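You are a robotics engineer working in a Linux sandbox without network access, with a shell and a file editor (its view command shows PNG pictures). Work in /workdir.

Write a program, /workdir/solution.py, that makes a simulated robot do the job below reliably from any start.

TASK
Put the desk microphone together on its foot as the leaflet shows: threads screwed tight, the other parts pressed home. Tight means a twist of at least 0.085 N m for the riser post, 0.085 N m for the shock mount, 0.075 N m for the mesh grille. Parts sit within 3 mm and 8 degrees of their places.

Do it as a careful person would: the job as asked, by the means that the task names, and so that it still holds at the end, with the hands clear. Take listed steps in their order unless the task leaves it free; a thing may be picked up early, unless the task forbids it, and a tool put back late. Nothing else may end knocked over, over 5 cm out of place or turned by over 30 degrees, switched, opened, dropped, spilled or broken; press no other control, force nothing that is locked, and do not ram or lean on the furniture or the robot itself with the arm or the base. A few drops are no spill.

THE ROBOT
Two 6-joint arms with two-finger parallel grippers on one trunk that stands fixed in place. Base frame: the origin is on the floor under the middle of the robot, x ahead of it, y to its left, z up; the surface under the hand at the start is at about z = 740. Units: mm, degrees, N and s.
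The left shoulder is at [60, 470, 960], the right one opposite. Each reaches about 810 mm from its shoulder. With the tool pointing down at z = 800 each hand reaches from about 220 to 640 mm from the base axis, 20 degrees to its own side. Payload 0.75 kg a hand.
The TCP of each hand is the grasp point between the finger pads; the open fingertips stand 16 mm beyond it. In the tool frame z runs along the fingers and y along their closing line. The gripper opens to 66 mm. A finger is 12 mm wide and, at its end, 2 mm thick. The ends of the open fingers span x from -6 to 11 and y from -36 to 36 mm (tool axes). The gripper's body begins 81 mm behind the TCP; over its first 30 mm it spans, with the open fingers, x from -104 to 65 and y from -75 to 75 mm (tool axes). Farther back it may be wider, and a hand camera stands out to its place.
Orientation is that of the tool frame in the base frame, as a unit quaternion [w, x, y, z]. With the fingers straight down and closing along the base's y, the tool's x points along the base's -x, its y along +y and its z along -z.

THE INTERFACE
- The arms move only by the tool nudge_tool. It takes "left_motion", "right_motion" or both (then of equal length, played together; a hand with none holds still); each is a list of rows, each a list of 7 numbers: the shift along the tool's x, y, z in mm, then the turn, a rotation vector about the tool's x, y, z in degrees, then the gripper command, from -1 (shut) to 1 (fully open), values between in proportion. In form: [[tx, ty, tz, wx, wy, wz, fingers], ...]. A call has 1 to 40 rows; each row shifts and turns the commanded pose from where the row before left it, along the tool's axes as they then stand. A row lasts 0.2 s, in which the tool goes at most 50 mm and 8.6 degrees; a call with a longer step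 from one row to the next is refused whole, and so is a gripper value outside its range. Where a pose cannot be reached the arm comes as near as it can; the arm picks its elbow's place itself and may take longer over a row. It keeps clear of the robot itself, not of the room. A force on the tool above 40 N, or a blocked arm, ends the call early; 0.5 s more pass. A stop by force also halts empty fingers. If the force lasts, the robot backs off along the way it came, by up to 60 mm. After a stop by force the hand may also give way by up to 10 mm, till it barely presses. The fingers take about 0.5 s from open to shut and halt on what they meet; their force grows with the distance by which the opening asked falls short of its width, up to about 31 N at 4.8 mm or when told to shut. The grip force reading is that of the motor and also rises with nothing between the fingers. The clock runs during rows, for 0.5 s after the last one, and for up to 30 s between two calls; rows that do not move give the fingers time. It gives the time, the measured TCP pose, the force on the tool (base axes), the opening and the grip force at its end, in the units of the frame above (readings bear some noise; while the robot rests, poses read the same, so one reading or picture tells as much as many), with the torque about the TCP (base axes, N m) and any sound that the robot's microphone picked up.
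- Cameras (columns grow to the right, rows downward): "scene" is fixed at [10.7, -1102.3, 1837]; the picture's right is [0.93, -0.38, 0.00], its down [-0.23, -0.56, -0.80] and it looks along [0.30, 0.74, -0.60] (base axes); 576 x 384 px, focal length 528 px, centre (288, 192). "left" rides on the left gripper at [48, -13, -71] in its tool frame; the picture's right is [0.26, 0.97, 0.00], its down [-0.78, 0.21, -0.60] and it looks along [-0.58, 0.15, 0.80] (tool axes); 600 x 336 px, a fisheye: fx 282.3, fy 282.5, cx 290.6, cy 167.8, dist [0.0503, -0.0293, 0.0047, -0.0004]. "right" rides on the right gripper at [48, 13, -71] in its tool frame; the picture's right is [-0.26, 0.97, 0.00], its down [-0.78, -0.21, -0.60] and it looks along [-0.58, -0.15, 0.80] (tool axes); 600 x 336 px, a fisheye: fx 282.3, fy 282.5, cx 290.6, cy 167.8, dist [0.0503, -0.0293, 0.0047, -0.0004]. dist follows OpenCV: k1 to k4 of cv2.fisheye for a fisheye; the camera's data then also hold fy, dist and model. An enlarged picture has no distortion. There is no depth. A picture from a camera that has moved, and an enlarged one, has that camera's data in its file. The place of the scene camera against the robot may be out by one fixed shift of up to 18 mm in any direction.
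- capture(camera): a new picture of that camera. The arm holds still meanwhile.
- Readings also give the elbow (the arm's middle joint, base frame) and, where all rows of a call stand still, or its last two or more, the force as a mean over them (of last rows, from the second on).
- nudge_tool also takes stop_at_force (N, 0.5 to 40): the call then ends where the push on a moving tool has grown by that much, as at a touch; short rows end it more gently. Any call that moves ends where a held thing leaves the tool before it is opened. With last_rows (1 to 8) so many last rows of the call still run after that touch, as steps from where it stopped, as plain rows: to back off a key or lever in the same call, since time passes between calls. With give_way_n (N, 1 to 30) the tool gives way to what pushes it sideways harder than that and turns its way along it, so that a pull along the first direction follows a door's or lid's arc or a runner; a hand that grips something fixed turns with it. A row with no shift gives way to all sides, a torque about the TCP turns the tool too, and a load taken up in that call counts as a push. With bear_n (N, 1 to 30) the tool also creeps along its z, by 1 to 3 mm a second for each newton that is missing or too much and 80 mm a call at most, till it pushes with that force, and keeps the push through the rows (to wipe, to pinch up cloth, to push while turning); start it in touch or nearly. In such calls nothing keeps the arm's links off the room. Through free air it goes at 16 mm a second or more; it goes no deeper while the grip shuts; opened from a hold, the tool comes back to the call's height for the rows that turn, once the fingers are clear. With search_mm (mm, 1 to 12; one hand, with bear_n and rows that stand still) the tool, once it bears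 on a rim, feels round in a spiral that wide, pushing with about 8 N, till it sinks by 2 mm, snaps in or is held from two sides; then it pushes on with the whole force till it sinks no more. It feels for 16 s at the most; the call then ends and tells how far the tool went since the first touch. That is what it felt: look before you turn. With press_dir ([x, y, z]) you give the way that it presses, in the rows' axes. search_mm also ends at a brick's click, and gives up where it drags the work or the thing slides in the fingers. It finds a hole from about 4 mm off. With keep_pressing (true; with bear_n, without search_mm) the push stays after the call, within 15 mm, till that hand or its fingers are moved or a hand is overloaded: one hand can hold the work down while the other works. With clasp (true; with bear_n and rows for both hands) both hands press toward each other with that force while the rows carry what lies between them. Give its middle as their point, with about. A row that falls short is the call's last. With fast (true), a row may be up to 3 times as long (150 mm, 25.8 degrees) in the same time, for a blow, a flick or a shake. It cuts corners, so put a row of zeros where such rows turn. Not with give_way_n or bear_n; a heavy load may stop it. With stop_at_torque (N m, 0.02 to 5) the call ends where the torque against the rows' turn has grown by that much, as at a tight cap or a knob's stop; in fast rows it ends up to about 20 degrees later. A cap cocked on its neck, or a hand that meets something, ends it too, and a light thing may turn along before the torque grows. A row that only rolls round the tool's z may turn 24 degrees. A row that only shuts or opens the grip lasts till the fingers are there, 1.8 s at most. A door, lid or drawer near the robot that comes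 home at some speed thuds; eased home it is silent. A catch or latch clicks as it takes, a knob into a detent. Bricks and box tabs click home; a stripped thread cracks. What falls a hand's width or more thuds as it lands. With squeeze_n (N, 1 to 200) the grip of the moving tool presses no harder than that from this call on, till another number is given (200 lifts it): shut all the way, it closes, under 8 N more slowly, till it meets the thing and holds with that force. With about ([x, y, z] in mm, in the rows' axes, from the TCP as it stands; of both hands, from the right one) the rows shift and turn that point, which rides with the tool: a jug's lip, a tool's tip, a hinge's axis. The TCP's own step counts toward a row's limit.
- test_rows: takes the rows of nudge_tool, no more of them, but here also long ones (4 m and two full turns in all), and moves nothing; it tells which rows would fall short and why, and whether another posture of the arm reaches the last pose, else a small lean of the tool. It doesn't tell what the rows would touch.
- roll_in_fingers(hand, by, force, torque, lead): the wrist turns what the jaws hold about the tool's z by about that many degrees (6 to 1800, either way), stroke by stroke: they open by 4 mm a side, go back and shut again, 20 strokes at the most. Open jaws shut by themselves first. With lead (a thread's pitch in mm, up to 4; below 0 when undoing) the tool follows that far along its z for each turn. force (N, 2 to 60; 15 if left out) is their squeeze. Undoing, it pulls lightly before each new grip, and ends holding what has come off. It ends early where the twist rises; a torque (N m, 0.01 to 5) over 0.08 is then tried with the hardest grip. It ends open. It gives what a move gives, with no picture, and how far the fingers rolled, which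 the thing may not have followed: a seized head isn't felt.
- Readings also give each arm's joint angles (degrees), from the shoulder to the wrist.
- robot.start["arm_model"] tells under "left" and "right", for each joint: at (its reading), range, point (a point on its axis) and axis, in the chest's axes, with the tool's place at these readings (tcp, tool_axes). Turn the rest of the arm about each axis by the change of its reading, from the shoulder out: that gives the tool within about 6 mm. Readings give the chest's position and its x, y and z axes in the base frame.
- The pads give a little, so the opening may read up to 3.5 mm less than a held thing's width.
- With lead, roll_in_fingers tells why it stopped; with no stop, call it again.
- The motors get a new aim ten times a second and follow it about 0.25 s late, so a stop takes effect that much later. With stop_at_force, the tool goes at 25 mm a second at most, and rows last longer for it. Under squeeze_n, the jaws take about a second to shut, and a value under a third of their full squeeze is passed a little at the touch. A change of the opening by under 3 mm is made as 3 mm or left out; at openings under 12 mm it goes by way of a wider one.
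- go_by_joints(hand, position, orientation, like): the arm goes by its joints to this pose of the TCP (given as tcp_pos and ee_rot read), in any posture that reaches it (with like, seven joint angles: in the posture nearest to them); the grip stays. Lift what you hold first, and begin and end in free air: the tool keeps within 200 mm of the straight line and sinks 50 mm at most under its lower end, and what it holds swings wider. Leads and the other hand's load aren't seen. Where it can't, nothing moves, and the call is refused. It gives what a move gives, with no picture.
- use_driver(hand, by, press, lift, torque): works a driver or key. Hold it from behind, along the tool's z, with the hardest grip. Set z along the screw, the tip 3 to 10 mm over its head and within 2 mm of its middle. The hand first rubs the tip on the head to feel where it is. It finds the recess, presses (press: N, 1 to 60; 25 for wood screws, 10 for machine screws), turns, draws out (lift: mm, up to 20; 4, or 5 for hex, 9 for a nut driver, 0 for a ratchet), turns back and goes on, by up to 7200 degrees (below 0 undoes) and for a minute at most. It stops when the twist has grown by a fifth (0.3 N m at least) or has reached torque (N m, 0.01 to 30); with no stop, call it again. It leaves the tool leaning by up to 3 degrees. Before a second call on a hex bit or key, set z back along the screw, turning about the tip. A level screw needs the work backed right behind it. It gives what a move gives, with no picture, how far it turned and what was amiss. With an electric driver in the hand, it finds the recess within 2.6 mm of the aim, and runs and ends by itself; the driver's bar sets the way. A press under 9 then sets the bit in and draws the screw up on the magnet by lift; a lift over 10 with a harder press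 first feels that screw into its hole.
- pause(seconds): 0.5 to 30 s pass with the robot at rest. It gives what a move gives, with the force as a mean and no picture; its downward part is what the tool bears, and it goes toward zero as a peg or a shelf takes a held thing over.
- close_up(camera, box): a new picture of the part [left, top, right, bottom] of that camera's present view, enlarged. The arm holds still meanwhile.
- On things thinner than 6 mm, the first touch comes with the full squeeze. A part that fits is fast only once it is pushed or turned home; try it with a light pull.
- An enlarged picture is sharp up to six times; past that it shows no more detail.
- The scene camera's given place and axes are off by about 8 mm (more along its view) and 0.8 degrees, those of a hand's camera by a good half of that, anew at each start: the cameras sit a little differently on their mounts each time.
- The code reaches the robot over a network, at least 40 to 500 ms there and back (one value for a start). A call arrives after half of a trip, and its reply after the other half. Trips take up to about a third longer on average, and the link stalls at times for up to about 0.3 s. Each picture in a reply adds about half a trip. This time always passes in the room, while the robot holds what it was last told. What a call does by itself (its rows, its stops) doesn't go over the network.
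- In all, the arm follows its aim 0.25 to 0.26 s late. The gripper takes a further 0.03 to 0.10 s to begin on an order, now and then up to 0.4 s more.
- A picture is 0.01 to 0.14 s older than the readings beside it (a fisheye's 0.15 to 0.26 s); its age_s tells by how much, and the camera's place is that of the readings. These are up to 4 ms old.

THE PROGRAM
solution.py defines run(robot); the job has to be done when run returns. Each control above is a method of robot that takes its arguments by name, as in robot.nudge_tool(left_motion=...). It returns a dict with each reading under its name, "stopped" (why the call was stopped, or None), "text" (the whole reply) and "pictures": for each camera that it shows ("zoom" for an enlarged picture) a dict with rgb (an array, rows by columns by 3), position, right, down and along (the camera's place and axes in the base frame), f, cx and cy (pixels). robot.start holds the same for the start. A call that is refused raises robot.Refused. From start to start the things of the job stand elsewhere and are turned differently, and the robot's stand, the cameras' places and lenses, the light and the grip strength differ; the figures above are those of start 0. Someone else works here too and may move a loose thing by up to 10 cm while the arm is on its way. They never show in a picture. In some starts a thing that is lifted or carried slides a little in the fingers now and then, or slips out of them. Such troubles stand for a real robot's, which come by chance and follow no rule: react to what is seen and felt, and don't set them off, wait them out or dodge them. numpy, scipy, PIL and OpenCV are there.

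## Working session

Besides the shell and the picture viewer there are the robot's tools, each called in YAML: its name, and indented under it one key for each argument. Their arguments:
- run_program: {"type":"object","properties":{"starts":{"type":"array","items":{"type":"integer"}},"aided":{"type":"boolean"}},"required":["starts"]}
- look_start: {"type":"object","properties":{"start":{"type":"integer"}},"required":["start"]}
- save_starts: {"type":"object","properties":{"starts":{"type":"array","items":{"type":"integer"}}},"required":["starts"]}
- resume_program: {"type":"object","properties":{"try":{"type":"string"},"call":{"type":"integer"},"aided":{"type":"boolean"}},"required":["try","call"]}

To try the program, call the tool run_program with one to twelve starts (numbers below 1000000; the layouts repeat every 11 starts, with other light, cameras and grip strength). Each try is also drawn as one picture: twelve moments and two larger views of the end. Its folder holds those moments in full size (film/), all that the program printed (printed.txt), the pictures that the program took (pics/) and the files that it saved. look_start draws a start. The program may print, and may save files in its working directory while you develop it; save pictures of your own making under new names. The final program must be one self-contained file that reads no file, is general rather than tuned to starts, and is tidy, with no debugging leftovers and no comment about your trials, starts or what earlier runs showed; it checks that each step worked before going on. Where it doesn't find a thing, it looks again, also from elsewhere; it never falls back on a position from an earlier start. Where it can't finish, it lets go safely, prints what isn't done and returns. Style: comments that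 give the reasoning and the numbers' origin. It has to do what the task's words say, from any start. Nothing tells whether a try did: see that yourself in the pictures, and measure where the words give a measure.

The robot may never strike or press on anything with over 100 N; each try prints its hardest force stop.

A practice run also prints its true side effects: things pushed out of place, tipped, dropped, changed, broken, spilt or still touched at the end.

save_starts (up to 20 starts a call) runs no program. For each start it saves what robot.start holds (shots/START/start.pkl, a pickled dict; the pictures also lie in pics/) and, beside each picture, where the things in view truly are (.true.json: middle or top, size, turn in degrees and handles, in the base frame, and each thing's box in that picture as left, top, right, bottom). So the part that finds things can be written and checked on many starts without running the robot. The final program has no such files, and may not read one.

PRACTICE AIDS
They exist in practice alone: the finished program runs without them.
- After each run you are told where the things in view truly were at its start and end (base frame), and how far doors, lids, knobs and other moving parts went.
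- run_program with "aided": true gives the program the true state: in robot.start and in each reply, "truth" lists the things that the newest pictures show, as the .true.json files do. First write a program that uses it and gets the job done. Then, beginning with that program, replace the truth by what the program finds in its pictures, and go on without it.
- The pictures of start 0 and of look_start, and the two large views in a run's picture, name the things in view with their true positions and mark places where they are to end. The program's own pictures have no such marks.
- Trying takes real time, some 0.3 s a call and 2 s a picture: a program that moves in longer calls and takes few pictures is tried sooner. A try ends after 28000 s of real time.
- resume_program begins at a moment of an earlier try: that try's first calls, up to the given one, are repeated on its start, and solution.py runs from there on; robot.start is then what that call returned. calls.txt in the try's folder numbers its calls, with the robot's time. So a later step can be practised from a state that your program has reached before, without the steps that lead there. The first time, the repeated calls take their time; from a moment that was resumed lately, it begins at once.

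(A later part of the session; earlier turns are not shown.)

```bash
cd /workdir && cat src/f_parts.py src/e_fit.py
```

```text
# ---------------------------------------------------------------------------------------------
# The microphone's parts
# ---------------------------------------------------------------------------------------------

# Brightness, warmth and greenness of a colour in logs. They are taken against the board's colour
# in the same camera, which cancels the light and the camera's cast.
TO_TONES = np.array([[1 / 3, 1 / 3, 1 / 3], [1, 0, -1], [-0.5, 1, -0.5]], np.float32).T
# Their mean and spread for each material, measured in pictures under a dozen different lights.
TONES = {"black": ((-1.3, -0.18, -0.04), (0.5, 0.09, 0.03)), "steel": ((-0.35, -0.12, -0.02), (0.27, 0.08, 0.02)),
         "satin": ((-0.35, 0.3, 0.06), (0.25, 0.11, 0.025)), "gold": ((-0.65, 1.0, 0.33), (0.25, 0.3, 0.1)),
         "white": ((-0.15, -0.03, 0), (0.22, 0.08, 0.02)), "orange": ((-0.55, 0.9, 0.07), (0.25, 0.26, 0.08))}
# The same for the board and the table, in the light and in the shade.
BACKDROP = [((0, 0, 0), (0.08, 0.02, 0.012)), ((-0.25, 0.03, 0.005), (0.2, 0.035, 0.015)),
            ((-0.07, 0.18, 0.03), (0.09, 0.04, 0.012)), ((-0.3, 0.2, 0.035), (0.2, 0.05, 0.015))]

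# The parts, measured in close pictures of them from several sides.
STUD = [(4.75, 0, 0, "steel"), (4.75, 10, 0, "steel"), (4, 10.2, 0, "steel"), (4, 12, 1, "steel"), (0, 12, 0, "")]


def stud(height):
    return [(r, height + h, *rest) for r, h, *rest in STUD]


DISC = 65, 12                      # the foot's radius and thickness
SHAPES = {
    "foot": Shape(
        Lathe((0, 0, 0, "black"), (64, 0, 0, "black"), (65, 1, 0, "black"), (65, 10, 0, "black"), (64.3, 11.3, 0, "black"),
              (62.5, 12, 0, "black"), (0, 12, 0, "")),
        Lathe((0, 11, 0, "black"), (12, 11, 0, "black"), (12, 16, 1, "black"), *stud(16)),
        Box((-10.2, 43.2, 12), (10.2, 56.8, 32), "black"), Box((-6.2, 47.4, 30.7), (6.2, 52.6, 30.8), "black"), step=4),
    "riser": Shape(
        Lathe((0, 12, 0, "black"), (4.9, 12, 0, "black"), (4.9, 0, 1, "steel"), (10, 0, 1, "steel"), (10, 13, 1, "steel"),
              (10, 40, 1, "steel"), *stud(40)), step=2),
    "mount": Shape(
        Lathe((0, 12, 0, "black"), (4.9, 12, 0, "black"), (4.9, 0, 0, "black"), (12, 0, 1, "black"), (12, 14, 0, "black"),
              (22, 14, 1, "black"), (22, 20, 0, "black"), (25, 26, 0, "black"), (29, 26, 1, "black"), (29, 38, 1, "black"),
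              (26, 38, 1, "black"), (26, 27, 0, "black"), (22, 27, 0, "black"), (22, 32, 1, "black"), (19.3, 32, 1, "black"),
              (19.3, 18, 1, "black"), (0, 18, 0, ""))),
    "body": Shape(
        Lathe((0, 0, 0, "satin"), (17, 0, 1, "satin"), (19, 2, 0, "satin"), (19, 58, 1, "black"), (19, 62, 1, "black"),
              (16.3, 62, 0, "gold"), (16.3, 70, 1, "gold"), (5.7, 70, 1, "black"), (5.7, 60, 0, "black"), (0, 60, 0, ""))),
    "capsule": Shape(
        Lathe((0, 0, 0, "gold"), (5.3, 0, 1, "gold"), (5.3, 10, 0, "white"), (12, 10, 0, "white"), (13, 11, 0, "white"),
              (13, 27, 0, "white"), (12, 28, 0, "white"), (11, 28, 1, "gold"), (11, 31, 1, "gold"), (0, 31, 0, "")), step=2),
    "grille": Shape(
        Lathe((0, 45, 0, "black"), (17, 35, 0, "black"), (17, 0, 1, "steel"), (20, 0, 1, "steel"), (19.4, 10, 1, "steel"),
              (19.3, 36, 0, "steel"), (18, 41.8, 0, "steel"), (14, 47.3, 0, "steel"), (7.4, 50.3, 0, "steel"), (0, 51.6, 0, ""))),
    "foam": Shape(
        Lathe((0, 50, 0, "orange"), (19, 40, 0, "orange"), (19, 0, 1, "orange"), (26, 0, 0, "orange"), (27, 2, 0, "orange"),
              (27, 38, 0, "orange"), (25, 47, 0, "orange"), (19, 55, 0, "orange"), (10, 59, 0, "orange"), (0, 60, 0, ""))),
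    "filter": Shape(
        Box((-6, -2.3, 0), (6, 2.3, 18), "steel"), Box((-7.4, -6.3, 19), (7.4, 6.3, 53.5), "black", False),
        Lathe((0, 50, 0, "black"), (3.5, 50, 0, "black"), (3.5, 121, 0, "black"), (0, 121, 0, "")),
        Lathe((0, -2, 0, "black"), (33, -2, 0, "black"), (33, -4, 1, "black"), (38, -4, 1, "black"), (38, 4, 1, "black"),
              (33, 4, 1, "black"), (33, 2, 0, "black"), (0, 2, 0, ""), place=(158 * UP, frame(Y, UP))), step=4),
}
TELLING = {"foot": ["black"], "foam": ["orange"], "filter": ["black"], "mount": ["black"], "body": ["satin", "gold"],
           "capsule": ["gold"], "grille": ["steel"], "riser": ["steel"]}      # large parts first: they may hide or mimic small ones

# How the parts go on, in the leaflet's order: where each comes to sit in the foot's frame, and how
# far above that it first meets what takes it. Measured on the parts and on the finished microphone.
Joint = collections.namedtuple("Joint", "seat entry")
JOINTS = {"riser": Joint(18 * UP, 10), "mount": Joint(58 * UP, 11), "body": Joint(74.5 * UP, 14),
          "capsule": Joint(135.5 * UP, 10), "grille": Joint(137.3 * UP, 8.5), "foam": Joint(148.5 * UP, 39),
          "filter": Joint(np.array([0, 50, 15.3]), 16.7)}
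# The threads go three turns of 1.6 mm. They are turned with a squeeze (N) under which the pads slip at
# about 0.2 N m: twice what is asked, and no more, whatever the torque reading says.
PITCH = 1.6
THREADS = {"riser": 200, "mount": 11, "grille": 15}


def stack_of(names):
    """The foot with these parts on it, as one shape."""
    return Shape(*SHAPES["foot"].pieces, *(piece.moved(JOINTS[name].seat) for name in names for piece in SHAPES[name].pieces))
# ---------------------------------------------------------------------------------------------
# Fitting a shape to the edges in pictures
# ---------------------------------------------------------------------------------------------

def find_edges(view, pixels, across, reach, scale):
    """Edges in the picture across the expected lines: their offsets in pixels, and how clear they
    are from 0 to 1. Reach is in mm, scale in pixels per mm."""
    step = max(0.8, reach * scale / 12)
    offsets = step * np.arange(-14, 15)
    along = across[:, ::-1] * [1, -1]
    spread = max(1.5, 0.6 * scale) * np.linspace(-1.5, 1.5, 4)      # evens out grain and the mesh's holes
    places = pixels[:, None, None] + offsets[:, None, None] * across[:, None, None] + spread[:, None] * along[:, None, None]
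    colours = cv2.remap(view.blurred(step), places.reshape(len(pixels), -1, 2).astype(np.float32), None,
                        cv2.INTER_LINEAR, borderMode=cv2.BORDER_REPLICATE).reshape(places.shape[:-1] + (3,)).mean(2)
    change = colours[:, 2:] - colours[:, :-2]
    # Shadows change only the brightness, so a change of hue counts three times as much.
    grey = change.mean(-1, keepdims=True)
    strength = np.sqrt(grey[..., 0] ** 2 + 9 * ((change - grey) ** 2).mean(-1))
    before, here, after = strength[:, :-2], strength[:, 1:-1], strength[:, 2:]
    exact = offsets[2:-2] + step * np.clip((before - after) / (2 * (before + after - 2 * here) - 1e-9), -0.5, 0.5)
    return exact, (here >= before) * (here > after) * here ** 2 / (here ** 2 + 0.12 ** 2)


def match_lines(shape, pose, view, reach):
    """Pairs the shape's lines with edges in a view. Returns the points, the direction in which each
    is measured, its miss in mm, and how well an edge supports it."""
    eye = view.pose[0]
    points, along = shape.outline((eye - pose[0]) @ pose[1])
    points, along = points @ pose[1].T + pose[0], along @ pose[1].T
    pixels = view.project(points)
    free = view.free(pixels)
    points, along, pixels = points[free], along[free], pixels[free]
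    if len(points) < 8:
        return np.zeros((0, 3)), np.zeros((0, 3)), np.zeros(0), np.zeros(0)
    across = unit(view.project(points + along) - pixels)[:, ::-1] * [1, -1]
    way = unit(np.cross(along, points - eye))
    scales = ((view.project(points + way) - pixels) * across).sum(-1)
    scale = np.median(np.abs(scales))
    offsets, clear = find_edges(view, pixels, across, reach, scale)
    weights = clear * np.exp(-0.5 * (offsets / max(0.4 * reach * scale, 0.9)) ** 2)
    miss = (weights ** 2 * offsets).sum(1) / ((weights ** 2).sum(1) + 1e-9) / scales
    return points, way, miss, weights.max(1)


def fit_pose(shape, pose, views, doubt, axes=np.eye(3), reaches=(6, 4, 3, 2, 1.5, 1, 1)):
    """Moves a shape till its lines lie on the edges in the views. Doubt is how far the first pose may
    be out, in mm along and degrees about some axes. Returns the pose and the share of its lines that
    edges support."""
    axes = np.kron(np.eye(2), axes)
    prior = axes / np.square(doubt) @ axes.T
    total = np.zeros(6)
    support = np.zeros(0)
    for reach in reaches:
        middle = pose[0] + pose[1] @ shape.middle
        A, b, support = prior.copy(), -prior @ total, np.zeros(0)
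        for view in views:
            points, way, miss, weight = match_lines(shape, pose, view, reach)
            J = np.hstack([way, np.radians(np.cross(points - middle, way))])
            # Errors along a line go together, so a view counts as some 20 measurements. Each is
            # as good as 1/600 of the camera's distance, or as a third of the reach.
            error = np.hypot(norm(middle - view.pose[0]) / 600, reach / 3)
            w = weight * 20 / max(len(points), 60) / error ** 2
            A, b, support = A + J.T @ (J * w[:, None]), b + J.T @ (w * miss), np.r_[support, weight]
        change = np.linalg.solve(A, b)
        total += change
        R = turn(change[3:]) @ pose[1]
        pose = middle + change[:3] - R @ shape.middle, R
    return pose, support.mean() if len(support) else 0.0
```

```bash
cd /workdir && ls runs/048_start124 runs/048_start124/pics | head -30; ls runs/048_start124/pics | grep png | tr '\n' ' ' | tail -c 2500; echo; cat runs/048_start124/pics/740_*.json; sed -n 1,60p runs/048_start124/calls.txt | cut -c1-150; cat src/c_board.py
```

```text
runs/048_start124:
calls.txt
film
film.png
pics
printed.txt
solution.py

runs/048_start124/pics:
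000_left.json
000_left.png
000_right.json
000_right.png
000_scene.json
000_scene.png
006_zoom.json
006_zoom.png
010_zoom.json
010_zoom.png
014_zoom.json
014_zoom.png
017_zoom.json
017_zoom.png
021_zoom.json
021_zoom.png
024_zoom.json
024_zoom.png
028_zoom.json
028_zoom.png
032_zoom.json
png 144_zoom.png 146_zoom.png 149_zoom.png 151_zoom.png 153_zoom.png 160_zoom.png 169_zoom.png 171_zoom.png 174_zoom.png 181_zoom.png 189_zoom.png 192_zoom.png 194_zoom.png 201_zoom.png 204_zoom.png 206_zoom.png 208_zoom.png 220_zoom.png 223_zoom.png 227_zoom.png 238_zoom.png 249_zoom.png 261_zoom.png 273_zoom.png 290_zoom.png 292_zoom.png 295_zoom.png 297_zoom.png 299_zoom.png 305_zoom.png 309_zoom.png 311_zoom.png 313_zoom.png 319_zoom.png 323_zoom.png 334_zoom.png 346_zoom.png 357_zoom.png 368_zoom.png 386_zoom.png 388_zoom.png 390_zoom.png 392_zoom.png 395_zoom.png 397_zoom.png 399_zoom.png 401_zoom.png 403_zoom.png 406_zoom.png 414_zoom.png 422_zoom.png 424_zoom.png 426_zoom.png 433_zoom.png 437_zoom.png 439_zoom.png 441_zoom.png 448_zoom.png 459_zoom.png 461_zoom.png 464_zoom.png 466_zoom.png 468_zoom.png 475_zoom.png 478_zoom.png 480_zoom.png 482_zoom.png 489_zoom.png 498_zoom.png 500_zoom.png 502_zoom.png 510_zoom.png 512_zoom.png 516_zoom.png 518_zoom.png 520_zoom.png 526_zoom.png 529_zoom.png 531_zoom.png 533_zoom.png 540_zoom.png 544_zoom.png 549_zoom.png 559_zoom.png 571_zoom.png 583_zoom.png 596_zoom.png 615_zoom.png 617_zoom.png 619_zoom.png 622_zoom.png 624_zoom.png 636_zoom.png 644_zoom.png 646_zoom.png 648_zoom.png 660_zoom.png 663_zoom.png 665_zoom.png 667_zoom.png 676_zoom.png 678_zoom.png 682_zoom.png 698_zoom.png 700_zoom.png 702_zoom.png 704_zoom.png 708_zoom.png 710_zoom.png 712_zoom.png 724_zoom.png 726_zoom.png 729_zoom.png 731_zoom.png 734_zoom.png 736_zoom.png 738_zoom.png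 740_zoom.png 742_zoom.png 744_zoom.png 754_zoom.png 756_zoom.png 759_zoom.png 761_zoom.png 764_zoom.png 767_zoom.png 769_zoom.png 771_zoom.png 773_zoom.png 775_zoom.png 777_zoom.png 779_zoom.png 781_zoom.png 784_zoom.png 786_zoom.png 788_zoom.png 790_zoom.png 792_zoom.png 794_zoom.png 796_zoom.png 798_zoom.png 800_zoom.png 803_zoom.png 806_zoom.png 808_zoom.png 810_zoom.png 814_zoom.png 816_zoom.png 819_zoom.png 821_zoom.png 823_zoom.png 831_zoom.png 834_zoom.png 836_zoom.png 838_zoom.png 842_zoom.png 854_zoom.png 856_zoom.png 860_zoom.png 862_zoom.png 864_zoom.png 866_zoom.png 869_zoom.png 871_zoom.png 873_zoom.png 876_zoom.png 878_zoom.png 880_zoom.png 890_zoom.png 892_zoom.png 894_zoom.png 903_zoom.png 906_zoom.png 908_zoom.png 910_zoom.png 913_zoom.png 920_zoom.png 928_zoom.png 930_zoom.png 932_zoom.png 943_zoom.png 951_zoom.png 954_zoom.png 956_zoom.png 964_zoom.png 972_zoom.png 974_zoom.png 976_zoom.png 984_zoom.png 992_zoom.png 994_zoom.png 996_zoom.png 
{"position": [314.4, -212.5, 949.4], "right": [-0.9551, 0.1043, -0.2771], "down": [-0.1345, 0.6809, 0.7199], "along": [0.2637, 0.7249, -0.6364], "f": 483.4, "cx": 300.1, "cy": 361.3, "age_s": 0.251}1 5.0 s go_by_joints
2 7.4 s go_by_joints
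3 9.2 s go_by_joints
4 10.5 s nudge_tool
5 10.9 s close_up
6 13.0 s go_by_joints
7 14.2 s nudge_tool
8 14.5 s close_up
9 17.6 s go_by_joints
10 18.9 s nudge_tool
11 19.5 s close_up
12 21.7 s go_by_joints
13 23.0 s nudge_tool
14 23.4 s close_up
15 26.6 s go_by_joints
16 27.9 s nudge_tool
17 28.2 s close_up
18 30.2 s go_by_joints
19 31.5 s nudge_tool
20 31.9 s close_up
21 34.2 s go_by_joints
22 35.4 s nudge_tool
23 35.8 s close_up
24 38.4 s go_by_joints
25 39.6 s nudge_tool
26 40.0 s close_up
27 42.0 s go_by_joints
28 48.0 s go_by_joints
29 49.2 s nudge_tool
30 49.6 s close_up
31 51.5 s go_by_joints
32 53.0 s nudge_tool
33 53.3 s close_up
34 56.2 s go_by_joints
35 57.5 s nudge_tool
36 57.8 s close_up
37 60.0 s go_by_joints
38 61.2 s nudge_tool
39 61.6 s close_up
40 64.3 s go_by_joints
41 65.6 s nudge_tool
42 65.9 s close_up
43 67.8 s go_by_joints
44 69.1 s nudge_tool
45 69.5 s close_up
46 71.6 s go_by_joints
47 72.8 s nudge_tool
48 73.3 s close_up
49 75.7 s go_by_joints
50 76.9 s nudge_tool
51 77.3 s close_up
52 79.5 s go_by_joints
53 86.5 s nudge_tool
54 86.8 s close_up
55 90.3 s nudge_tool
56 90.7 s close_up
57 93.8 s nudge_tool
58 94.2 s close_up
59 97.3 s nudge_tool
60 97.6 s close_up
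# ---------------------------------------------------------------------------------------------
# Pictures, the board, and the calibration of the arms on its grid
# ---------------------------------------------------------------------------------------------

# The project board as measured in pictures: 250 x 500 mm, 8 mm thick, with a 20 mm grid drawn
# from its middle. Its own frame lies in the middle of its top, with y along the long side.
BOARD_HALF = np.array([125.0, 250.0])
BOARD_Z = TABLE_Z + 8
CELL = 20.0


def camera_pose(picture):
    u, _, v = np.linalg.svd(np.stack([picture["right"], picture["down"], picture["along"]], 1))
    return np.array(picture["position"], float), u @ v


class View:
    """A picture without distortion and the pose of its camera."""

    def __init__(self, picture, pose, arm=None):
        self.rgb, self.f, self.pose, self.arm = picture["rgb"], picture["f"], pose, arm
        self.centre = np.array([picture["cx"], picture["cy"]]) - 0.5
        self.size = np.array(self.rgb.shape[1::-1])
        self.distance = (pose[0][2] - BOARD_Z) / max(-pose[1][2, 2], 0.6)      # to what it shows, roughly
        self.plain, self.blur = self.rgb, (None, None)      # for finding edges
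        self.hidden = np.zeros(self.rgb.shape[:2], np.uint8)      # behind the hand's own fingers
        if arm:
            self.reading = arm.reading
            for finger in fingers(arm.width, grown=1.2):
                for piece in np.concatenate([finger[:, :-1], finger[:, 1:]]).swapaxes(0, 1):      # slice by slice
                    self.fill(self.hidden, piece, arm.mount)

    @property
    def log(self):
        return np.log(self.rgb.astype(np.float32) + 8)      # in logs, light and shade only add

    def clues(self):
        return Clues(self)

    def project(self, points, pose=None):
        p, R = pose or self.pose
        local = (points - p) @ R
        return local[..., :2] / np.maximum(local[..., 2:], 1e-3) * self.f + self.centre

    def fill(self, mask, points, pose=None):
        """Marks the pixels of the convex thing that some points span."""
        p, R = pose or self.pose
        points = points[(points - p) @ R[:, 2] > 8]      # in front of the lens
        if len(points):
            cv2.fillConvexPoly(mask, cv2.convexHull(np.clip(self.project(points, pose), -2e4, 2e4).astype(np.int32)), 1)

    def cover(self, lumps, pose):
        """The pixels that some lumps of a shape take up."""
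        mask = np.zeros_like(self.hidden)
        for points in lumps:
            self.fill(mask, points @ pose[1].T + pose[0])
        return mask

    def rays(self, pixels):
        """Directions of pixels in the camera's axes."""
        return np.concatenate([(pixels - self.centre) / self.f, np.ones(pixels.shape[:-1] + (1,))], -1)

    def shows(self, pixels, border=2):
        return np.all((pixels >= border) & (pixels <= self.size - 1 - border), -1)

    def free(self, pixels):
        return self.shows(pixels, 4) & (self.sample(self.hidden, pixels) == 0)

    def blurred(self, step):
        """The picture in logs, fit to be read at steps of so many pixels."""
        level = int(np.round(np.log2(step)))
        if level != self.blur[0]:
            self.blur = level, cv2.GaussianBlur(np.log(self.plain.astype(np.float32) + 8), (0, 0), 0.7 * 2 ** level)
        return self.blur[1]

    def merge_holes(self):
        """A mesh's holes, 2 mm apart, would give edges everywhere. So the holes are spread over it in red and
        blue, and the wire in green: that paints it an even green, and leaves all else as it is."""
        size = int(1.3 * self.f / self.distance) * 2 + 1
        disc = cv2.getStructuringElement(cv2.MORPH_ELLIPSE, (size, size))
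        self.plain = cv2.morphologyEx(self.rgb, cv2.MORPH_OPEN, disc)
        self.plain[..., 1] = cv2.morphologyEx(self.rgb[..., 1], cv2.MORPH_CLOSE, disc)

    def sample(self, image, pixels):
        """Nearest values of an image; pixels outside take the border's."""
        u, v = np.moveaxis(np.clip(pixels + 0.5, 0, self.size - 1).astype(int), -1, 0)
        return image[v, u]


def outline_votes(view, camera, places):
    """For each place of the board's middle (camera in the board's axes), along how much of its
    outline the picture turns from the greyish board to the yellower wood."""
    smooth = cv2.GaussianBlur(view.log, (0, 0), 1.2)
    yellow = np.where(smooth.mean(-1) > np.log(55), smooth[..., 0] - smooth[..., 2], np.nan)
    points, outward = [], []
    for axis, side in itertools.product((0, 1), (-1, 1)):
        for along in np.arange(4 - BOARD_HALF[1 - axis], BOARD_HALF[1 - axis], 8):
            outward.append(side * np.eye(3)[axis])
            points.append(outward[-1] * BOARD_HALF[axis] + along * np.eye(3)[1 - axis])
    inside, outside = (view.project(places[:, None] + points + by * np.array(outward), camera) for by in (-4, 4))
    step = view.sample(yellow, outside) - view.sample(yellow, inside)
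    return ((step > 0.1) & (step < 0.7) & view.shows(inside) & view.shows(outside)).sum(1)


def find_board(view):
    """The board's pose in a picture of the scene camera, as good as that camera's: some 3 cm."""
    places = np.array([[x, y, BOARD_Z] for x in range(380, 760, 4) for y in range(-300, 300, 8)])
    best = 0, None
    for yaw in range(-12, 13, 3):
        R = about_z(yaw)
        votes = outline_votes(view, compose(inverse((np.zeros(3), R)), view.pose), places @ R)
        if votes.max() > best[0]:
            best = votes.max(), (places[votes.argmax()], R)
    return best[1] if best[0] >= 40 else None      # a fifth of the outline


def grid_points(view, camera):
    """Rays to points on the grid's faint lines, which coordinate each line fixes, and weights."""
    fine = 0.5
    x, y = np.meshgrid(*(np.arange(-half - 40, half + 40, fine) for half in BOARD_HALF), indexing="ij")
    plane = np.stack([x, y, 0 * x], -1)
    pixels = view.project(plane, camera).astype(np.float32)
    sharp = view.f * camera[0][2] / ((plane - camera[0]) ** 2).sum(-1) > 0.55      # pixels per mm
    grey = view.log.mean(-1)
    soft = cv2.GaussianBlur(view.log, (0, 0), 1.5)
    clutter = ((ndimage.gaussian_gradient_magnitude(grey, 1.6) > 0.022) | (soft.mean(-1) < np.log(60))
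               | (soft[..., 0] - soft[..., 2] < 0.05))          # edges, dark things, grey things
    clutter = ndimage.maximum_filter(clutter, 7)
    usable = ndimage.minimum_filter(view.shows(pixels) & sharp & ~view.sample(clutter, pixels), 7)
    flat = cv2.remap(grey, pixels, None, cv2.INTER_LINEAR)
    found = []
    for axis in (0, 1):
        # Lines are few grey levels above the grain, so they are smoothed along their length.
        ridge = -ndimage.gaussian_filter(flat, np.roll([1.3, 5], axis), order=np.roll([2, 0], axis))
        before, after = np.roll(ridge, 1, axis), np.roll(ridge, -1, axis)
        crest = usable & (ridge > 0.0012) & (ridge >= ndimage.maximum_filter1d(ridge, 21, axis))
        crest &= np.indices(crest.shape)[1 - axis] % 8 == 0
        exact = (before - after)[crest] / (2 * (before + after - 2 * ridge)[crest] - 1e-9) * fine
        rays = view.rays(view.project(plane[crest] + exact[:, None] * np.eye(3)[axis], camera))
        found.append((rays, np.full(len(rays), axis), np.minimum(ridge[crest] / 0.004, 1)))
    return [np.concatenate(column) for column in zip(*found)]


def fit_grid(view, camera):
    """The camera's pose in the board's frame, up to whole cells, from a guess that may be 8 degrees
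    out: the fit starts on a clear patch of grid and grows from it. None without enough grid."""
    rays, axis, weight = grid_points(view, camera)
    if len(rays) < 150:
        return None

    def on_board(change):
        p, directions = camera[0] + change[3:], rays @ (turn(change[:3]) @ camera[1]).T
        return (p - directions * (p[2] / directions[:, 2])[:, None])[:, :2]

    def across(change):
        return on_board(change)[np.arange(len(rays)), axis]

    spots = on_board(np.zeros(6))
    seeds = spots[::max(1, len(spots) // 150)]
    near = np.exp(-0.5 * (norm(seeds[:, None] - spots) / 22) ** 2)
    phase = weight * np.exp(2j * np.pi * across(np.zeros(6)) / CELL)
    waves = np.stack([near[:, axis == k] @ phase[axis == k] for k in (0, 1)], 1)
    promise = np.abs(waves).prod(1)
    prior = np.diag(1 / np.array([4, 4, 4, 30, 30, 10.0]) ** 2)
    best = 0, None
    for _ in range(3):
        seed = promise.argmax()
        promise *= norm(seeds - seeds[seed]) > 50
        first = np.r_[0, 0, 0, -np.angle(waves[seed]) * CELL / (2 * np.pi), 0]
        change = first.copy()
        for radius, limit in np.repeat([(25, 4.5), (30, 3), (40, 3), (55, 2.3), (75, 2.3), (100, 2.3), (140, 1.8),
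                                        (200, 1.5), (300, 1.5), (600, 1), (600, 0.75)], 2, 0):
            now = across(change)
            J = np.stack([(across(change + 0.01 * e) - now) / 0.01 for e in np.eye(6)], 1)
            miss = (now + CELL / 2) % CELL - CELL / 2
            w = weight * (norm(spots - seeds[seed]) < radius) * np.maximum(0, 1 - (miss / limit) ** 2) ** 2 / 0.09
            change -= np.linalg.solve(J.T @ (J * w[:, None]) + prior, J.T @ (w * miss) + prior @ (change - first))
        count = min(((np.abs(miss) < 0.4) & (axis == k)).sum() for k in (0, 1))
        if count > best[0]:
            best = count, (camera[0] + change[3:], turn(change[:3]) @ camera[1])
    return best[1] if best[0] >= 70 else None


def calibrate(arm, views, board):
    """Fits the arm's joint offsets and its camera's mount to pictures of the grid.
    Returns the board's pose as this arm finds it, and how many pictures agree with the fit."""
    seen = [(view, fit_grid(view, compose(inverse(board), view.pose))) for view in views]
    seen = [(view, camera) for view, camera in seen if camera is not None]
    if len(seen) < 4:
        return board, 0
    # Offsets of joints 2 to 6 (the first one's goes into the board's pose), the mount's shift and
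    # turn, the board's shift and turn; the spreads are those that the robot's description gives.
    spread = np.r_[[3.0] * 5, [4.0] * 3, [0.4] * 3, 50, 50, 1, 5]

    def apply(x):
        arm.offset = np.r_[0, x[:5]]
        arm.mount = arm.given_mount[0] + x[5:8], arm.given_mount[1] @ turn(x[8:11])
        return board[0] + x[11:14], board[1] @ about_z(x[14])

    def misses(x):
        to_board = inverse(apply(x))
        rows = []
        for view, camera in seen:
            p, R = compose(to_board, compose(arm.forward(view.reading + arm.offset), arm.mount))
            rows.append(np.r_[p - camera[0], turn_of(R @ camera[1].T)])
        return np.array(rows)

    def solve(x, sideways):
        cells = np.round(misses(x)[:, :2] / CELL) * CELL
        scale = np.array([sideways, sideways, 0.4, 0.06, 0.06, 0.06])
        scaled = lambda x: ((misses(x) - np.pad(cells, ((0, 0), (0, 4)))) / scale).ravel()
        # Large misses count less and less, so that one bad picture does not spoil the rest.
        return least_squares(lambda x: np.r_[np.arcsinh(scaled(x)), x / spread], x, x_scale=spread).x

    # Tilt and height don't depend on which cell is which; they fix the offsets well enough to tell.
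    x = solve(np.zeros(15), 1e4)
    phase = np.angle(np.exp(2j * np.pi * misses(x)[:, :2] / CELL).sum(0)) * CELL / (2 * np.pi)
    x[11:14] += apply(x)[1] @ np.r_[phase, 0]
    x = solve(solve(x, 2.0), 0.4)
    miss = misses(x)
    miss[:, :2] = (miss[:, :2] + CELL / 2) % CELL - CELL / 2
    agreeing = ((norm(miss[:, :3]) < 1.5) & (norm(miss[:, 3:]) < 0.3)).sum()
    # The board's outline tells the whole cells.
    board = apply(x)
    cells = CELL * np.array([[i, j, 0] for i in range(-5, 6) for j in range(-5, 6)])
    votes = 0
    for view in views:
        view.pose = compose(arm.forward(view.reading + arm.offset), arm.mount)
        votes = votes + outline_votes(view, compose(inverse(board), view.pose), cells)
    return shifted(board, board[1] @ cells[votes.argmax()]), agreeing


def join_arms(arms, boards):
    """Each arm found the board in a frame of its own. Returns the one pose of the board that puts
    both shoulders where they are given, and turns and shifts the arms to agree with it."""
    left, right = (board[1].T @ (arm.shoulder - board[0]) for arm, board in zip(arms, boards))
    R = about_z(bearing(arms[0].shoulder - arms[1].shoulder) - bearing(left - right))
    p = (arms[0].shoulder + arms[1].shoulder - R @ (left + right)) / 2
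    p[2] = BOARD_Z
    for arm, board, shoulder in zip(arms, boards, (left, right)):
        arm.offset[0] = arm.sign * bearing((R @ board[1].T)[:, 0])
        arm.shift = p + R @ shoulder - arm.shoulder
    return p, R


PARKED = np.array([-10.0, -20, 110, 0, 85, 0])      # beside the work, hand down, over the table

# Where the hand's camera looks for calibration, and how: the spot on the board (y toward the arm's
# own side), the tool's lean away from the shoulder and across that way, and its roll. Offsets show
# only in postures that differ; together the views also cover the arm's half of the board.
SURVEY = [(-70, 190, 0, 0, 0), (20, 200, 25, -20, 50), (-20, 130, 10, 25, 110), (40, 60, 35, 10, 40),
          (-60, 20, 15, -25, -10), (30, 90, 30, -10, -60), (-60, 130, -5, 15, -110), (-40, 60, 20, 20, -30)]


def survey_postures(arm, board):
    for x, y, outward, across, roll in SURVEY:
        spot = board[0] + board[1] @ [x, -arm.sign * y, 0]
        away = about_z(bearing(spot - arm.shoulder))
        for more in (0, 10, 20, 30):
            R = away @ turn([arm.sign * across, -outward - more, 0]) @ about_z(arm.sign * roll) @ TOOL_DOWN
            sight = R @ arm.mount[1] @ unit([0, -0.25, 1])      # the free part of the picture
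            # The TCP stays 150 mm over the board: well above the parts even with 35 mm of error.
            height = 150 + (R @ arm.mount[0])[2]
            p = spot + sight * height / sight[2] - R @ arm.mount[0]
            q = arm.posture((p, R))
            if q is not None and p[0] < board[0][0] + 60:
                yield q
                break
```

```bash
cd /workdir && cat src/b_arm.py; sed -n 1,130p src/h_plan.py
```

```text
# ---------------------------------------------------------------------------------------------
# The arms
# ---------------------------------------------------------------------------------------------

# Link lengths and joint ranges as robot.start["arm_model"] gives them, less its idle third joint.
UPPER_ARM = np.array([59.55, 0.0, 300.0])
FOREARM, HAND = 300.0, 199.7
# The wrist is kept bent one way: then each pose has one posture, and no path makes the wrist flip.
JOINT_LOW = np.array([-175.0, -104, 2, -175, 4, -175])
JOINT_HIGH = np.array([175.0, 70, 178, 175, 120, 175])
STRAIGHT_ELBOW = 11.2              # the elbow's reading with the arm at full stretch

# How the soft joints behave, measured on this kind of arm: a joint moves only once its aim is
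# FRICTION degrees ahead, and it yields by GIVE degrees for each N m that weight or a push puts on it.
FRICTION = np.array([0.17, 1.12, 0.22, 0.12, 0.2, 0.25])
GIVE = np.array([0.15, 0.16, 0.09, 0.9, 0.7, 0.9])
LINK_WEIGHTS = np.array([9.3, 3.8, 4.8, 8.3])      # N: upper arm, forearm, wrist, gripper

OPEN = 66.0                        # widest opening of the fingers

# A finger, measured with the other hand's camera: at each z of the tool, its span in x, and how
# far its inner and outer faces lie outside the pad.
FINGER = np.array([(16, -3, 9, 0, 2), (0, -7, 13, 0, 9), (-20, -14, 17, 0, 17), (-40, -21, 24, 0, 24),
                   (-58, -27, 35, 6, 28), (-80, -22, 24, 8, 28)], float)


def fingers(opening, grown=0.0):
    """Points on the edges of the two fingers in the tool frame, closer together toward the tips."""
    z = np.array([16, 12, 8, 4, 0, -5, -10, -16, -23, -31, -40, -49, -58, -69, -80.0])
    low, high, inner, outer = (np.interp(-z, -FINGER[:, 0], column) for column in FINGER[:, 1:].T)
    one = np.array([np.stack([x, opening / 2 + y, z + grown * (z == 16)], 1)
                    for x in (low - grown, (low + high) / 2, high + grown) for y in (inner - grown, outer + grown)])
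    return one, one * [1, -1, 1]


class Arm:
    """One arm, moved in true coordinates: its readings are corrected by calibrated offsets,
    and its aims lead the wanted path by the joints' sag and friction."""

    def __init__(self, robot, side):
        self.robot, self.side = robot, side
        self.sign = 1 if side == "right" else -1
        model = robot.start["arm_model"][side]
        self.shoulder = np.add(model["point"][1], np.round(robot.start["chest position"]))
        self.offset = np.zeros(6)          # true joint angles less their readings
        self.shift = np.zeros(3)           # true shoulder less the given one
        picture = robot.start["pictures"][side]
        self.given_mount = compose(inverse(self.forward(np.delete(model["at"], 2), given=True)),
                                   camera_pose(picture))
        self.mount = self.given_mount      # the camera in the tool frame
        self.lean = np.zeros(6)            # which way each joint last strained against its friction
        self.trim = np.zeros(6)            # what the model of sag and friction leaves unexplained
        self.held = None                   # name of the part in the fingers, and its pose in the tool frame
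        self.opening = OPEN
        self.aim = None                    # the commanded pose
        self.aim_guessed = False
        self.events = ""                   # sounds and stops since this was last cleared
        self.take(robot.start)

    def chain(self, q, given=False):
        """Tool pose, and a point on and the direction of each joint's axis."""
        s = self.sign
        shoulder = self.shoulder if given else self.shoulder + self.shift
        waist = about_z(s * q[0])
        upper = waist @ about_y(q[1])
        elbow = shoulder + upper @ UPPER_ARM
        fore = upper @ about_y(q[2])
        wrist = elbow + FOREARM * fore[:, 2]
        rolled = fore @ about_z(s * q[3])
        R = rolled @ about_y(q[4]) @ about_z(s * q[5])
        points = np.array([shoulder, shoulder, elbow, wrist, wrist, wrist])
        axes = np.array([s * UP, waist[:, 1], waist[:, 1], s * fore[:, 2], rolled[:, 1], s * R[:, 2]])
        return (wrist + HAND * R[:, 2], R), points, axes

    def forward(self, q, given=False):
        return self.chain(q, given)[0]

    def jacobian(self, q, point=(0, 0, 0)):
        """Shift of a point of the tool (mm) and turn of the tool (degrees) per degree of each joint."""
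        (p, R), points, axes = self.chain(q)
        return np.vstack([np.radians(np.cross(axes, p + R @ point - points)).T, axes.T])

    def posture(self, pose, spare=4.0):
        """The true joint angles, elbow up, that reach a pose clear of the joints' ends, or None."""
        p, R = pose
        wrist = p - HAND * R[:, 2] - self.shoulder - self.shift
        a, d = norm(UPPER_ARM), norm(wrist)
        if not 150 < d < a + FOREARM - 2.5:      # the last 2.5 mm of stretch take 10 degrees of elbow
            return None
        heading = bearing(wrist)
        slope = np.degrees(np.arctan2(norm(wrist[:2]), wrist[2]))
        upper = slope - np.degrees(np.arccos((a * a + d * d - FOREARM ** 2) / (2 * a * d)))
        fore = slope + np.degrees(np.arccos((FOREARM ** 2 + d * d - a * a) / (2 * FOREARM * d)))
        M = (about_z(heading) @ about_y(fore)).T @ R
        q = np.array([self.sign * heading, upper - STRAIGHT_ELBOW, fore - upper + STRAIGHT_ELBOW,
                      self.sign * bearing(M[:, 2]), np.degrees(np.arccos(np.clip(M[2, 2], -1, 1))),
                      self.sign * bearing([-M[2, 0], M[2, 1]])])
        spare = spare * np.array([1, 0.15, 1, 1, 0.6, 1])      # the far parts need all of the shoulder's range
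        return q if np.all((q - self.offset > JOINT_LOW + spare) & (q - self.offset < JOINT_HIGH - spare)) else None

    def read_joints(self, q, pose):
        """Joint readings are rounded to 0.1 degrees; the pose read with them sharpens them."""
        p, R = self.forward(q, given=True)
        weight = np.r_[[1 / 0.06] * 3, [1 / 0.05] * 3]
        A = np.vstack([self.jacobian(q) * weight[:, None], np.eye(6) / 0.05])
        b = np.r_[np.r_[pose[0] - p, turn_of(pose[1] @ R.T)] * weight, np.zeros(6)]
        return q + np.linalg.lstsq(A, b, rcond=None)[0]

    def take(self, reply):
        """Keeps the readings of a reply."""
        get = lambda name: reply[f"{self.side}_{name}"]
        w, x, y, z = get("ee_rot")
        pose = np.array(get("tcp_pos")), Rotation.from_quat([x, y, z, w]).as_matrix()
        self.reading = self.read_joints(np.delete(get("joint angles"), 2), pose)
        self.force = np.array(reply.get(f"{self.side}_mean force", get("force")))
        self.torque = pose[1][:, 2] @ get("ft_torque")      # about the tool's z
        self.width = get("gripper_width")
        self.events += f"{reply.get('heard') or ''} {reply.get('stopped') or ''} "
        return reply

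    @property
    def q(self):
        return self.reading + self.offset

    @property
    def pose(self):
        return self.forward(self.q)

    @property
    def grip_command(self):
        return 2 * self.opening / OPEN - 1

    def aim_for(self, q, push=(0, 0, 0)):
        """The commanded pose that brings the joints to q, or holds them there pushing with a force."""
        (p, R), points, axes = self.chain(q)
        shoulder, elbow, wrist = points[1:4]
        places = np.array([0.3 * shoulder + 0.7 * elbow, 0.65 * elbow + 0.35 * wrist,
                           0.13 * elbow + 0.87 * wrist, wrist + R @ [-12, 0, 73], p])
        forces = np.vstack([LINK_WEIGHTS[:, None] * UP, push])
        torque = [axes[j] @ np.cross(places[first:] - points[j], forces[first:]).sum(0) / 1000
                  for j, first in enumerate((0, 0, 1, 2, 3, 3))]
        aim = q - self.offset + GIVE * torque + FRICTION * self.lean + self.trim
        aim[2] = max(aim[2], STRAIGHT_ELBOW + 4)
        return self.forward(aim, given=True)

    def send(self, aims, **options):
        """Plays commanded poses, one a row, and more rows where a step would be too long."""
        rows = []
        for p, R in aims:
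            spin = turn_of(self.aim[1].T @ R)
            n = int(max(norm(p - self.aim[0]) / 48, norm(spin) / 8.4)) + 1
            for k in range(n):
                axes = self.aim[1] @ turn(spin * k / n)
                rows.append([float(v) for v in (*axes.T @ (p - self.aim[0]) / n, *spin / n, self.grip_command)])
            self.aim = p, R
        for first in range(0, len(rows), 40):
            reply = self.take(self.robot.nudge_tool(**{f"{self.side}_motion": rows[first:first + 40]}, **options))
            if reply["stopped"] or "out of reach" in reply["text"]:
                self.lose_aim()
                raise Trouble(f"the {self.side} arm was stopped: {reply['stopped'] or 'out of reach'}")
        return reply

    def lose_aim(self):
        """After a stop or a built-in motion the robot aims to hold the arm where it stands. That aim is
        known to a degree or two, which will do nearby but would grow to centimetres along a long way."""
        self.lean, self.trim = np.zeros(6), np.zeros(6)
        self.aim, self.aim_guessed = self.aim_for(self.q), True

    def follow(self, path, free=True, rest=1, push=(0, 0, 0)):
        """Follows true joint angles, one set a row. In free air what is missed at the end trims
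        later aims; in touch with something it must not, or the push would build up."""
        aims, last = [], self.q
        for i, q in enumerate(path):
            lean = np.where(np.abs(q - last) > 0.035, np.sign(q - last), self.lean)
            if i == 0 and np.any(lean != self.lean):
                self.lean = lean                  # a row of its own takes up the friction
                aims.append(self.aim_for(last, push))
            self.lean = lean
            self.trim *= np.exp(-np.abs(q - last) / 20)      # a trim holds only nearby
            aims.append(self.aim_for(q, push))
            last = q
        reply = self.send(aims + aims[-1:] * rest)
        if free:
            self.trim = np.clip(self.trim + 0.6 * (last - self.q), -1.5, 1.5)      # the rest is chance
        return reply

    def along(self, poses, q):
        """Joint angles that lead on from q through some poses, as far as they can be followed."""
        path = [q]
        for pose in poses:
            q = self.posture(pose)
            if q is None or np.abs(q - path[-1]).max() > 20:
                break
            path.append(q)
        return path[1:]

    def line(self, goal, step=20.0, start=None):
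        """Joint angles along a straight line to a pose, or None where it can't be followed."""
        q = self.q if start is None else start
        p, R = self.forward(q)
        spin = turn_of(R.T @ goal[1])
        n = int(max(norm(goal[0] - p) / step, norm(spin) / 6)) + 1
        path = self.along([(p + k * (goal[0] - p), R @ turn(k * spin)) for k in np.arange(1, n + 1) / n], q)
        return path if len(path) == n else None

    def move(self, goal, step=20.0, **options):
        path = self.line(goal, step)
        if path is None:
            raise Trouble(f"the {self.side} arm can't go straight to {goal[0].round()}")
        return self.follow(path, **options)

    def settle(self, goal, point=(0, 0, 0), within=1.0, tries=8):
        """Brings a point of the tool to where it would be at the goal, level more exactly than in
        height. Elbow and wrist move in jerks of 1 to 3 mm, so it takes some tries to land near."""
        wanted = self.posture(goal)
        for _ in range(tries):
            p, R = self.pose
            miss = goal[0] + goal[1] @ point - p - R @ point
            if wanted is None or norm(miss[:2]) < within and abs(miss[2]) < 2 * within and norm(turn_of(goal[1] @ R.T)) < 1.5:
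                break
            step = wanted - self.q
            step[np.abs(step) < [0, 0.15, 0, 0.5, 0.5, 0.7]] = 0      # near enough, if the others make up for it
            J = self.jacobian(self.q, point)[:2]
            step[[0, 2]] += np.linalg.solve(J[:, [0, 2]].T @ J[:, [0, 2]] + np.eye(2), J[:, [0, 2]].T @ (miss[:2] - J @ step))
            self.follow([self.q + step])

    def jump(self, q):
        """Goes by the joints through free air, which also fixes the commanded pose anew."""
        self.lean, self.trim = np.sign(np.round(q - self.q)), np.zeros(6)
        p, R = self.aim_for(q)
        x, y, z, w = Rotation.from_matrix(R).as_quat()
        try:
            reply = self.robot.go_by_joints(hand=self.side, position=p.tolist(),
                                            orientation=[float(v) for v in (w, x, y, z)],
                                            like=np.insert(q - self.offset, 2, 0).tolist())
        except self.robot.Refused as refusal:
            raise Trouble(f"the {self.side} arm can't change its posture: {refusal}")
        self.aim, self.aim_guessed = (p, R), False
        if self.take(reply)["stopped"]:
            self.lose_aim()
            raise Trouble(f"the {self.side} arm was stopped: {reply['stopped']}")

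    def relax(self):
        """Takes the strain out of the arm, so that it doesn't spring when the fingers let go."""
        try:
            self.jump(self.q)
        except Trouble:
            self.send([self.aim_for(self.q)])

    def twist(self, point, degrees, push=0.0, lead=0.0, **options):
        """Turns the tool about the line along its z through a point of it, sinking by a thread's lead.
        The last joint turns it; the first, fourth and fifth keep that line where it is."""
        start, (p, R) = self.q, self.pose
        fixed = p + R @ point
        self.lean, self.trim = np.zeros(6), np.zeros(6)
        aims = []
        for done in np.linspace(0, degrees, int(abs(degrees) / 8.3) + 2):
            q = start + self.sign * done * np.eye(6)[5]
            p, R = self.forward(q)
            J = self.jacobian(q, point)[:, [0, 3, 4]]
            A = np.vstack([J[:2], J[3:5], 0.3 * np.eye(3)])
            q[[0, 3, 4]] += np.linalg.lstsq(A, np.r_[(fixed - p - R @ point)[:2], np.zeros(5)], rcond=None)[0]
            aims.append(shifted(self.aim_for(q, -push * UP), -lead * done / 360 * UP))
        if norm(aims[0][0] - self.aim[0]) > 1:      # a call of its own, or taking up the push reads as a torque
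            self.send(aims[:1])
        self.send(aims[1:], **options)

    def feel_for_hole(self):
        """Lets the robot rub the held part round on a rim till it sinks."""
        down = [float(v) for v in self.pose[1].T @ -UP]
        self.take(self.robot.nudge_tool(**{f"{self.side}_motion": [[0, 0, 0, 0, 0, 0, self.grip_command]] * 3},
                                        bear_n=8, search_mm=4, press_dir=down))
        self.lose_aim()
        self.relax()

    def wait(self, rows=2):
        return self.send([self.aim] * rows)

    def grip(self, opening, **options):
        self.opening = float(np.clip(opening, 0, OPEN))
        self.send([self.aim] * 3, **options)
        return self.width

    def look(self, at=None, radius=60.0):
        """An enlarged picture, of what lies within a radius of a point or else of the view's middle."""
        box = [132, 0, 468, 336]
        if at is not None:
            lens = self.robot.start["pictures"][self.side]
            p, R = compose(self.pose, self.mount)
            ray = R.T @ (at - p)
            off_axis = np.radians(angle_between(ray, UP))      # near enough the fisheye's image height
            middle = [lens["cx"], lens["cy"]] + lens["f"] * off_axis * unit(ray[:2])
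            half = np.clip(lens["f"] * np.arctan(radius / norm(ray)), 45, 168)
            u, v = np.clip(middle, half, [600 - half, 336 - half])
            box = [int(u - half), int(v - half), int(u + half), int(v + half)]
        picture = self.robot.close_up(camera=self.side, box=box)["pictures"]["zoom"]
        self.reading = self.read_joints(self.reading, compose(camera_pose(picture), inverse(self.given_mount)))
        return View(picture, compose(self.pose, self.mount), self)


# ---------------------------------------------------------------------------------------------
# Room to move, and grasps
# ---------------------------------------------------------------------------------------------

# The hand behind the fingers as balls (x, y, z, radius) in the tool frame, from side views of it:
# the rail, the wrist, and the block on its back. The camera's ball is added for each hand.
HAND_BALLS = np.array([(x, y, -94, 15) for x in (-12, 16) for y in range(-62, 63, 31)]
                      + [(0, 0, -130, 36), (0, 0, -165, 36), (0, 0, -200, 38), (-50, 0, -118, 20), (-88, 0, -116, 33)], float)
# What stands on the board, measured in its frame: two pegs and a ring, and the pop filter's two rests.
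FIXTURES = ([Lathe(*((r, z, 0, "") for r, z in [(0, 0), (radius, 0), (radius, height), (0, height)])).moved([x, y, 0])
             for x, y, radius, height in [(-70, 112, 4.5, 9), (-55, 190, 4.5, 9), (10, 110, 11, 12)]]
            + [Box((63, -67, 0), (93, -45, 10), ""), Box((37, -184, 0), (123, -172, 13), "")])
# The robot's platform ends at x = 175 and z = 835; the robot guards it by its uncorrected readings.
PLATFORM = Box((-400, -900, 0), (190, 900, 848), "black")
LEAFLET = BOARD_HALF[0] + 45       # it leans back from about this far behind the board's middle
PAD = np.array([3.0, 0, 0])        # the pads' middle line lies beside the TCP
APPROACH = 60.0                    # how far back along the tool a grasp or a release begins and ends

# Threads need the hand straight above them, which it can be only within 600 mm of its shoulder.
# So the foot is slid to this place, where both hands can be; no loose part may lie near it.
HOME = np.array([300.0, 0, TABLE_Z])
ELBOW_ROOM = 105.0

# Where each part is held: the point on it, its width there, the fingers' opening on the way, and
# the sides from which they may come. The first one is the hold in which the part is fitted.
Hold = collections.namedtuple("Hold", "point width opening sides")
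ROUND = range(0, 360, 10)
HOLDS = {"foot": [Hold([0, 50, 24], 20.4, 36, (90, 270)), Hold([0, 50, 24], 13.6, 30, (0, 180))],
         "riser": [Hold(27 * UP, 20, 36, ROUND), Hold(7 * UP, 20, 30, ROUND), Hold(48 * UP, 9.5, 20, ROUND)],
         "mount": [Hold(32 * UP, 58, OPEN, ROUND)],
         "body": [Hold(45 * UP, 38, 54, ROUND)] + [Hold(h * UP, 38, 48, ROUND) for h in (35, 50, 20)],
         "capsule": [Hold(20 * UP, 26, 42, ROUND)],
         "grille": [Hold(25 * UP, 40, 56, ROUND), Hold(25 * UP, 40, 50, ROUND)],
         "foam": [Hold(32 * UP, 54, OPEN, ROUND)],
         "filter": [Hold(38 * UP, 14.8, 30, (90, 270))] + [Hold(h * UP, 7, 20, ROUND) for h in (100, 75)]}
Plan = collections.namedtuple("Plan", "cost arm pose q hold")


class Bench:
    """What stands where, and how much room that leaves."""

    def __init__(self, board):
        self.board = board
        self.shapes, self.poses = dict(SHAPES), {}
        self.stack = []                    # the parts on the foot, home or not; they count as one shape with it
        self.missed = []                   # where the open fingers were to be in grasps that have just failed

    def restack(self, names):
        self.stack, self.shapes["foot"] = names, stack_of(names)

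    def seat(self, name):
        return compose(self.poses["foot"], (JOINTS[name].seat, np.eye(3)))

    def on_board(self, points):
        return (points - self.board[0]) @ self.board[1]

    def ground(self, points):
        return np.where(np.all(np.abs(self.on_board(points)[..., :2]) < BOARD_HALF, -1), BOARD_Z, TABLE_Z)

    def to_edge(self, points):
        return np.abs(Box([*-BOARD_HALF, -999], [*BOARD_HALF, 999], "").distance(self.on_board(points)))

    def stays_level(self, name, way):
        """Whether a part that is moved along the ground keeps off the board's edge, from which it would roll away."""
        middle = self.middle(name)
        return self.ground(middle + way) == self.ground(middle) and self.to_edge(middle + way) > 25

    def middle(self, name):
        return self.poses[name][0] + self.poses[name][1] @ self.shapes[name].middle

    def bed(self, points, name):
        """The height of what a part would lie on at some points: one that fell may be on the foot."""
        if name == "foot" or "foot" not in self.poses:
            return self.ground(points)
        p = self.poses["foot"][0]
        return np.where(norm((points - p)[..., :2]) < DISC[0], p[2] + DISC[1], self.ground(points))

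    def covered(self, view, but, nearer_than=np.inf, disc=True):
        """The pixels of a view that the other parts take up, with or without the foot's flat disc."""
        mask = np.zeros_like(view.hidden)
        for name, pose in self.poses.items():
            if but not in [name] + self.stack * (name == "foot") and norm(self.middle(name) - view.pose[0]) < nearer_than:
                mask |= view.cover(self.shapes[name].lumps[name == "foot" and not disc:], pose)
        return cv2.dilate(mask, np.ones((7, 7))) > 0

    def jaws(self, name, hold, pose):
        """Where the open fingers flank a part in a grasp."""
        p, R = self.poses[name]
        return p + R @ hold.point + np.outer([-0.5, 0.5], hold.opening * pose[1][:, 1])

    def hopeless(self, jaws):
        """Whether a finger has failed twice within its own width of there; something unseen may be in its way."""
        return sum(norm(jaws[:, None] - other).min() < 12 for other in self.missed) >= 2

    def clutter(self, points, but=()):
        """How far points are from the nearest thing other than the table and the board."""
        local = self.on_board(points)
        found = [PLATFORM.distance(points), np.maximum(LEAFLET - local[:, 0], points[:, 2] - 1020)]
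        found += [fixture.distance(local) for fixture in FIXTURES]
        for name, (p, R) in self.poses.items():
            if name not in but and norm(points - self.middle(name)).min() < self.shapes[name].radius + 130:
                found.append(self.shapes[name].distance((points - p) @ R))
        return np.min(found, 0)

    def room(self, arm, q, opening, held=None, but=()):
        """The least gap round the fingers and what they hold, and round the rest of the arm, which is
        modelled more coarsely and has to keep 6 mm more."""
        (p, R), joints, _ = arm.chain(q)
        small = np.reshape(fingers(opening), (-1, 3))
        if held:
            small = np.vstack([small, SHAPES[held[0]].hull @ held[1][1].T + held[1][0]])
        balls = np.vstack([HAND_BALLS, [54, 15 * arm.sign, -79, 14]])
        points = np.vstack([np.vstack([small, balls[:, :3]]) @ R.T + p, spaced(joints[2], joints[3], 50)])
        radii = np.r_[np.zeros(len(small)), balls[:, 3] + 6, np.full(6, 46.0)]
        return (np.minimum(self.clutter(points, but), points[:, 2] - self.ground(points)) - radii).min()

    def route(self, arm, goal):
        """Postures that lead to a goal with 25 mm of room (failing that, less), or near its ends as much
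        as they have. Where the direct way is blocked, the arm is raised, or first drawn clear as well."""
        room = functools.cache(lambda q: self.room(arm, np.array(q), max(arm.width, arm.opening), arm.held))

        @functools.cache
        def free(a, b, wanted):
            least = min(room(a) - 2, room(b) - 2, wanted)
            return least > min(room(tuple(arm.q)), room(tuple(goal)), wanted) - 4 and all(
                room(tuple(q)) > least for q in np.linspace(a, b, 25)[1:-1])

        def ways_out(q):
            pose = arm.forward(q)
            inward = np.clip(420 - pose[0][0], -50, 50) * X      # between the robot's platform and the leaflet
```

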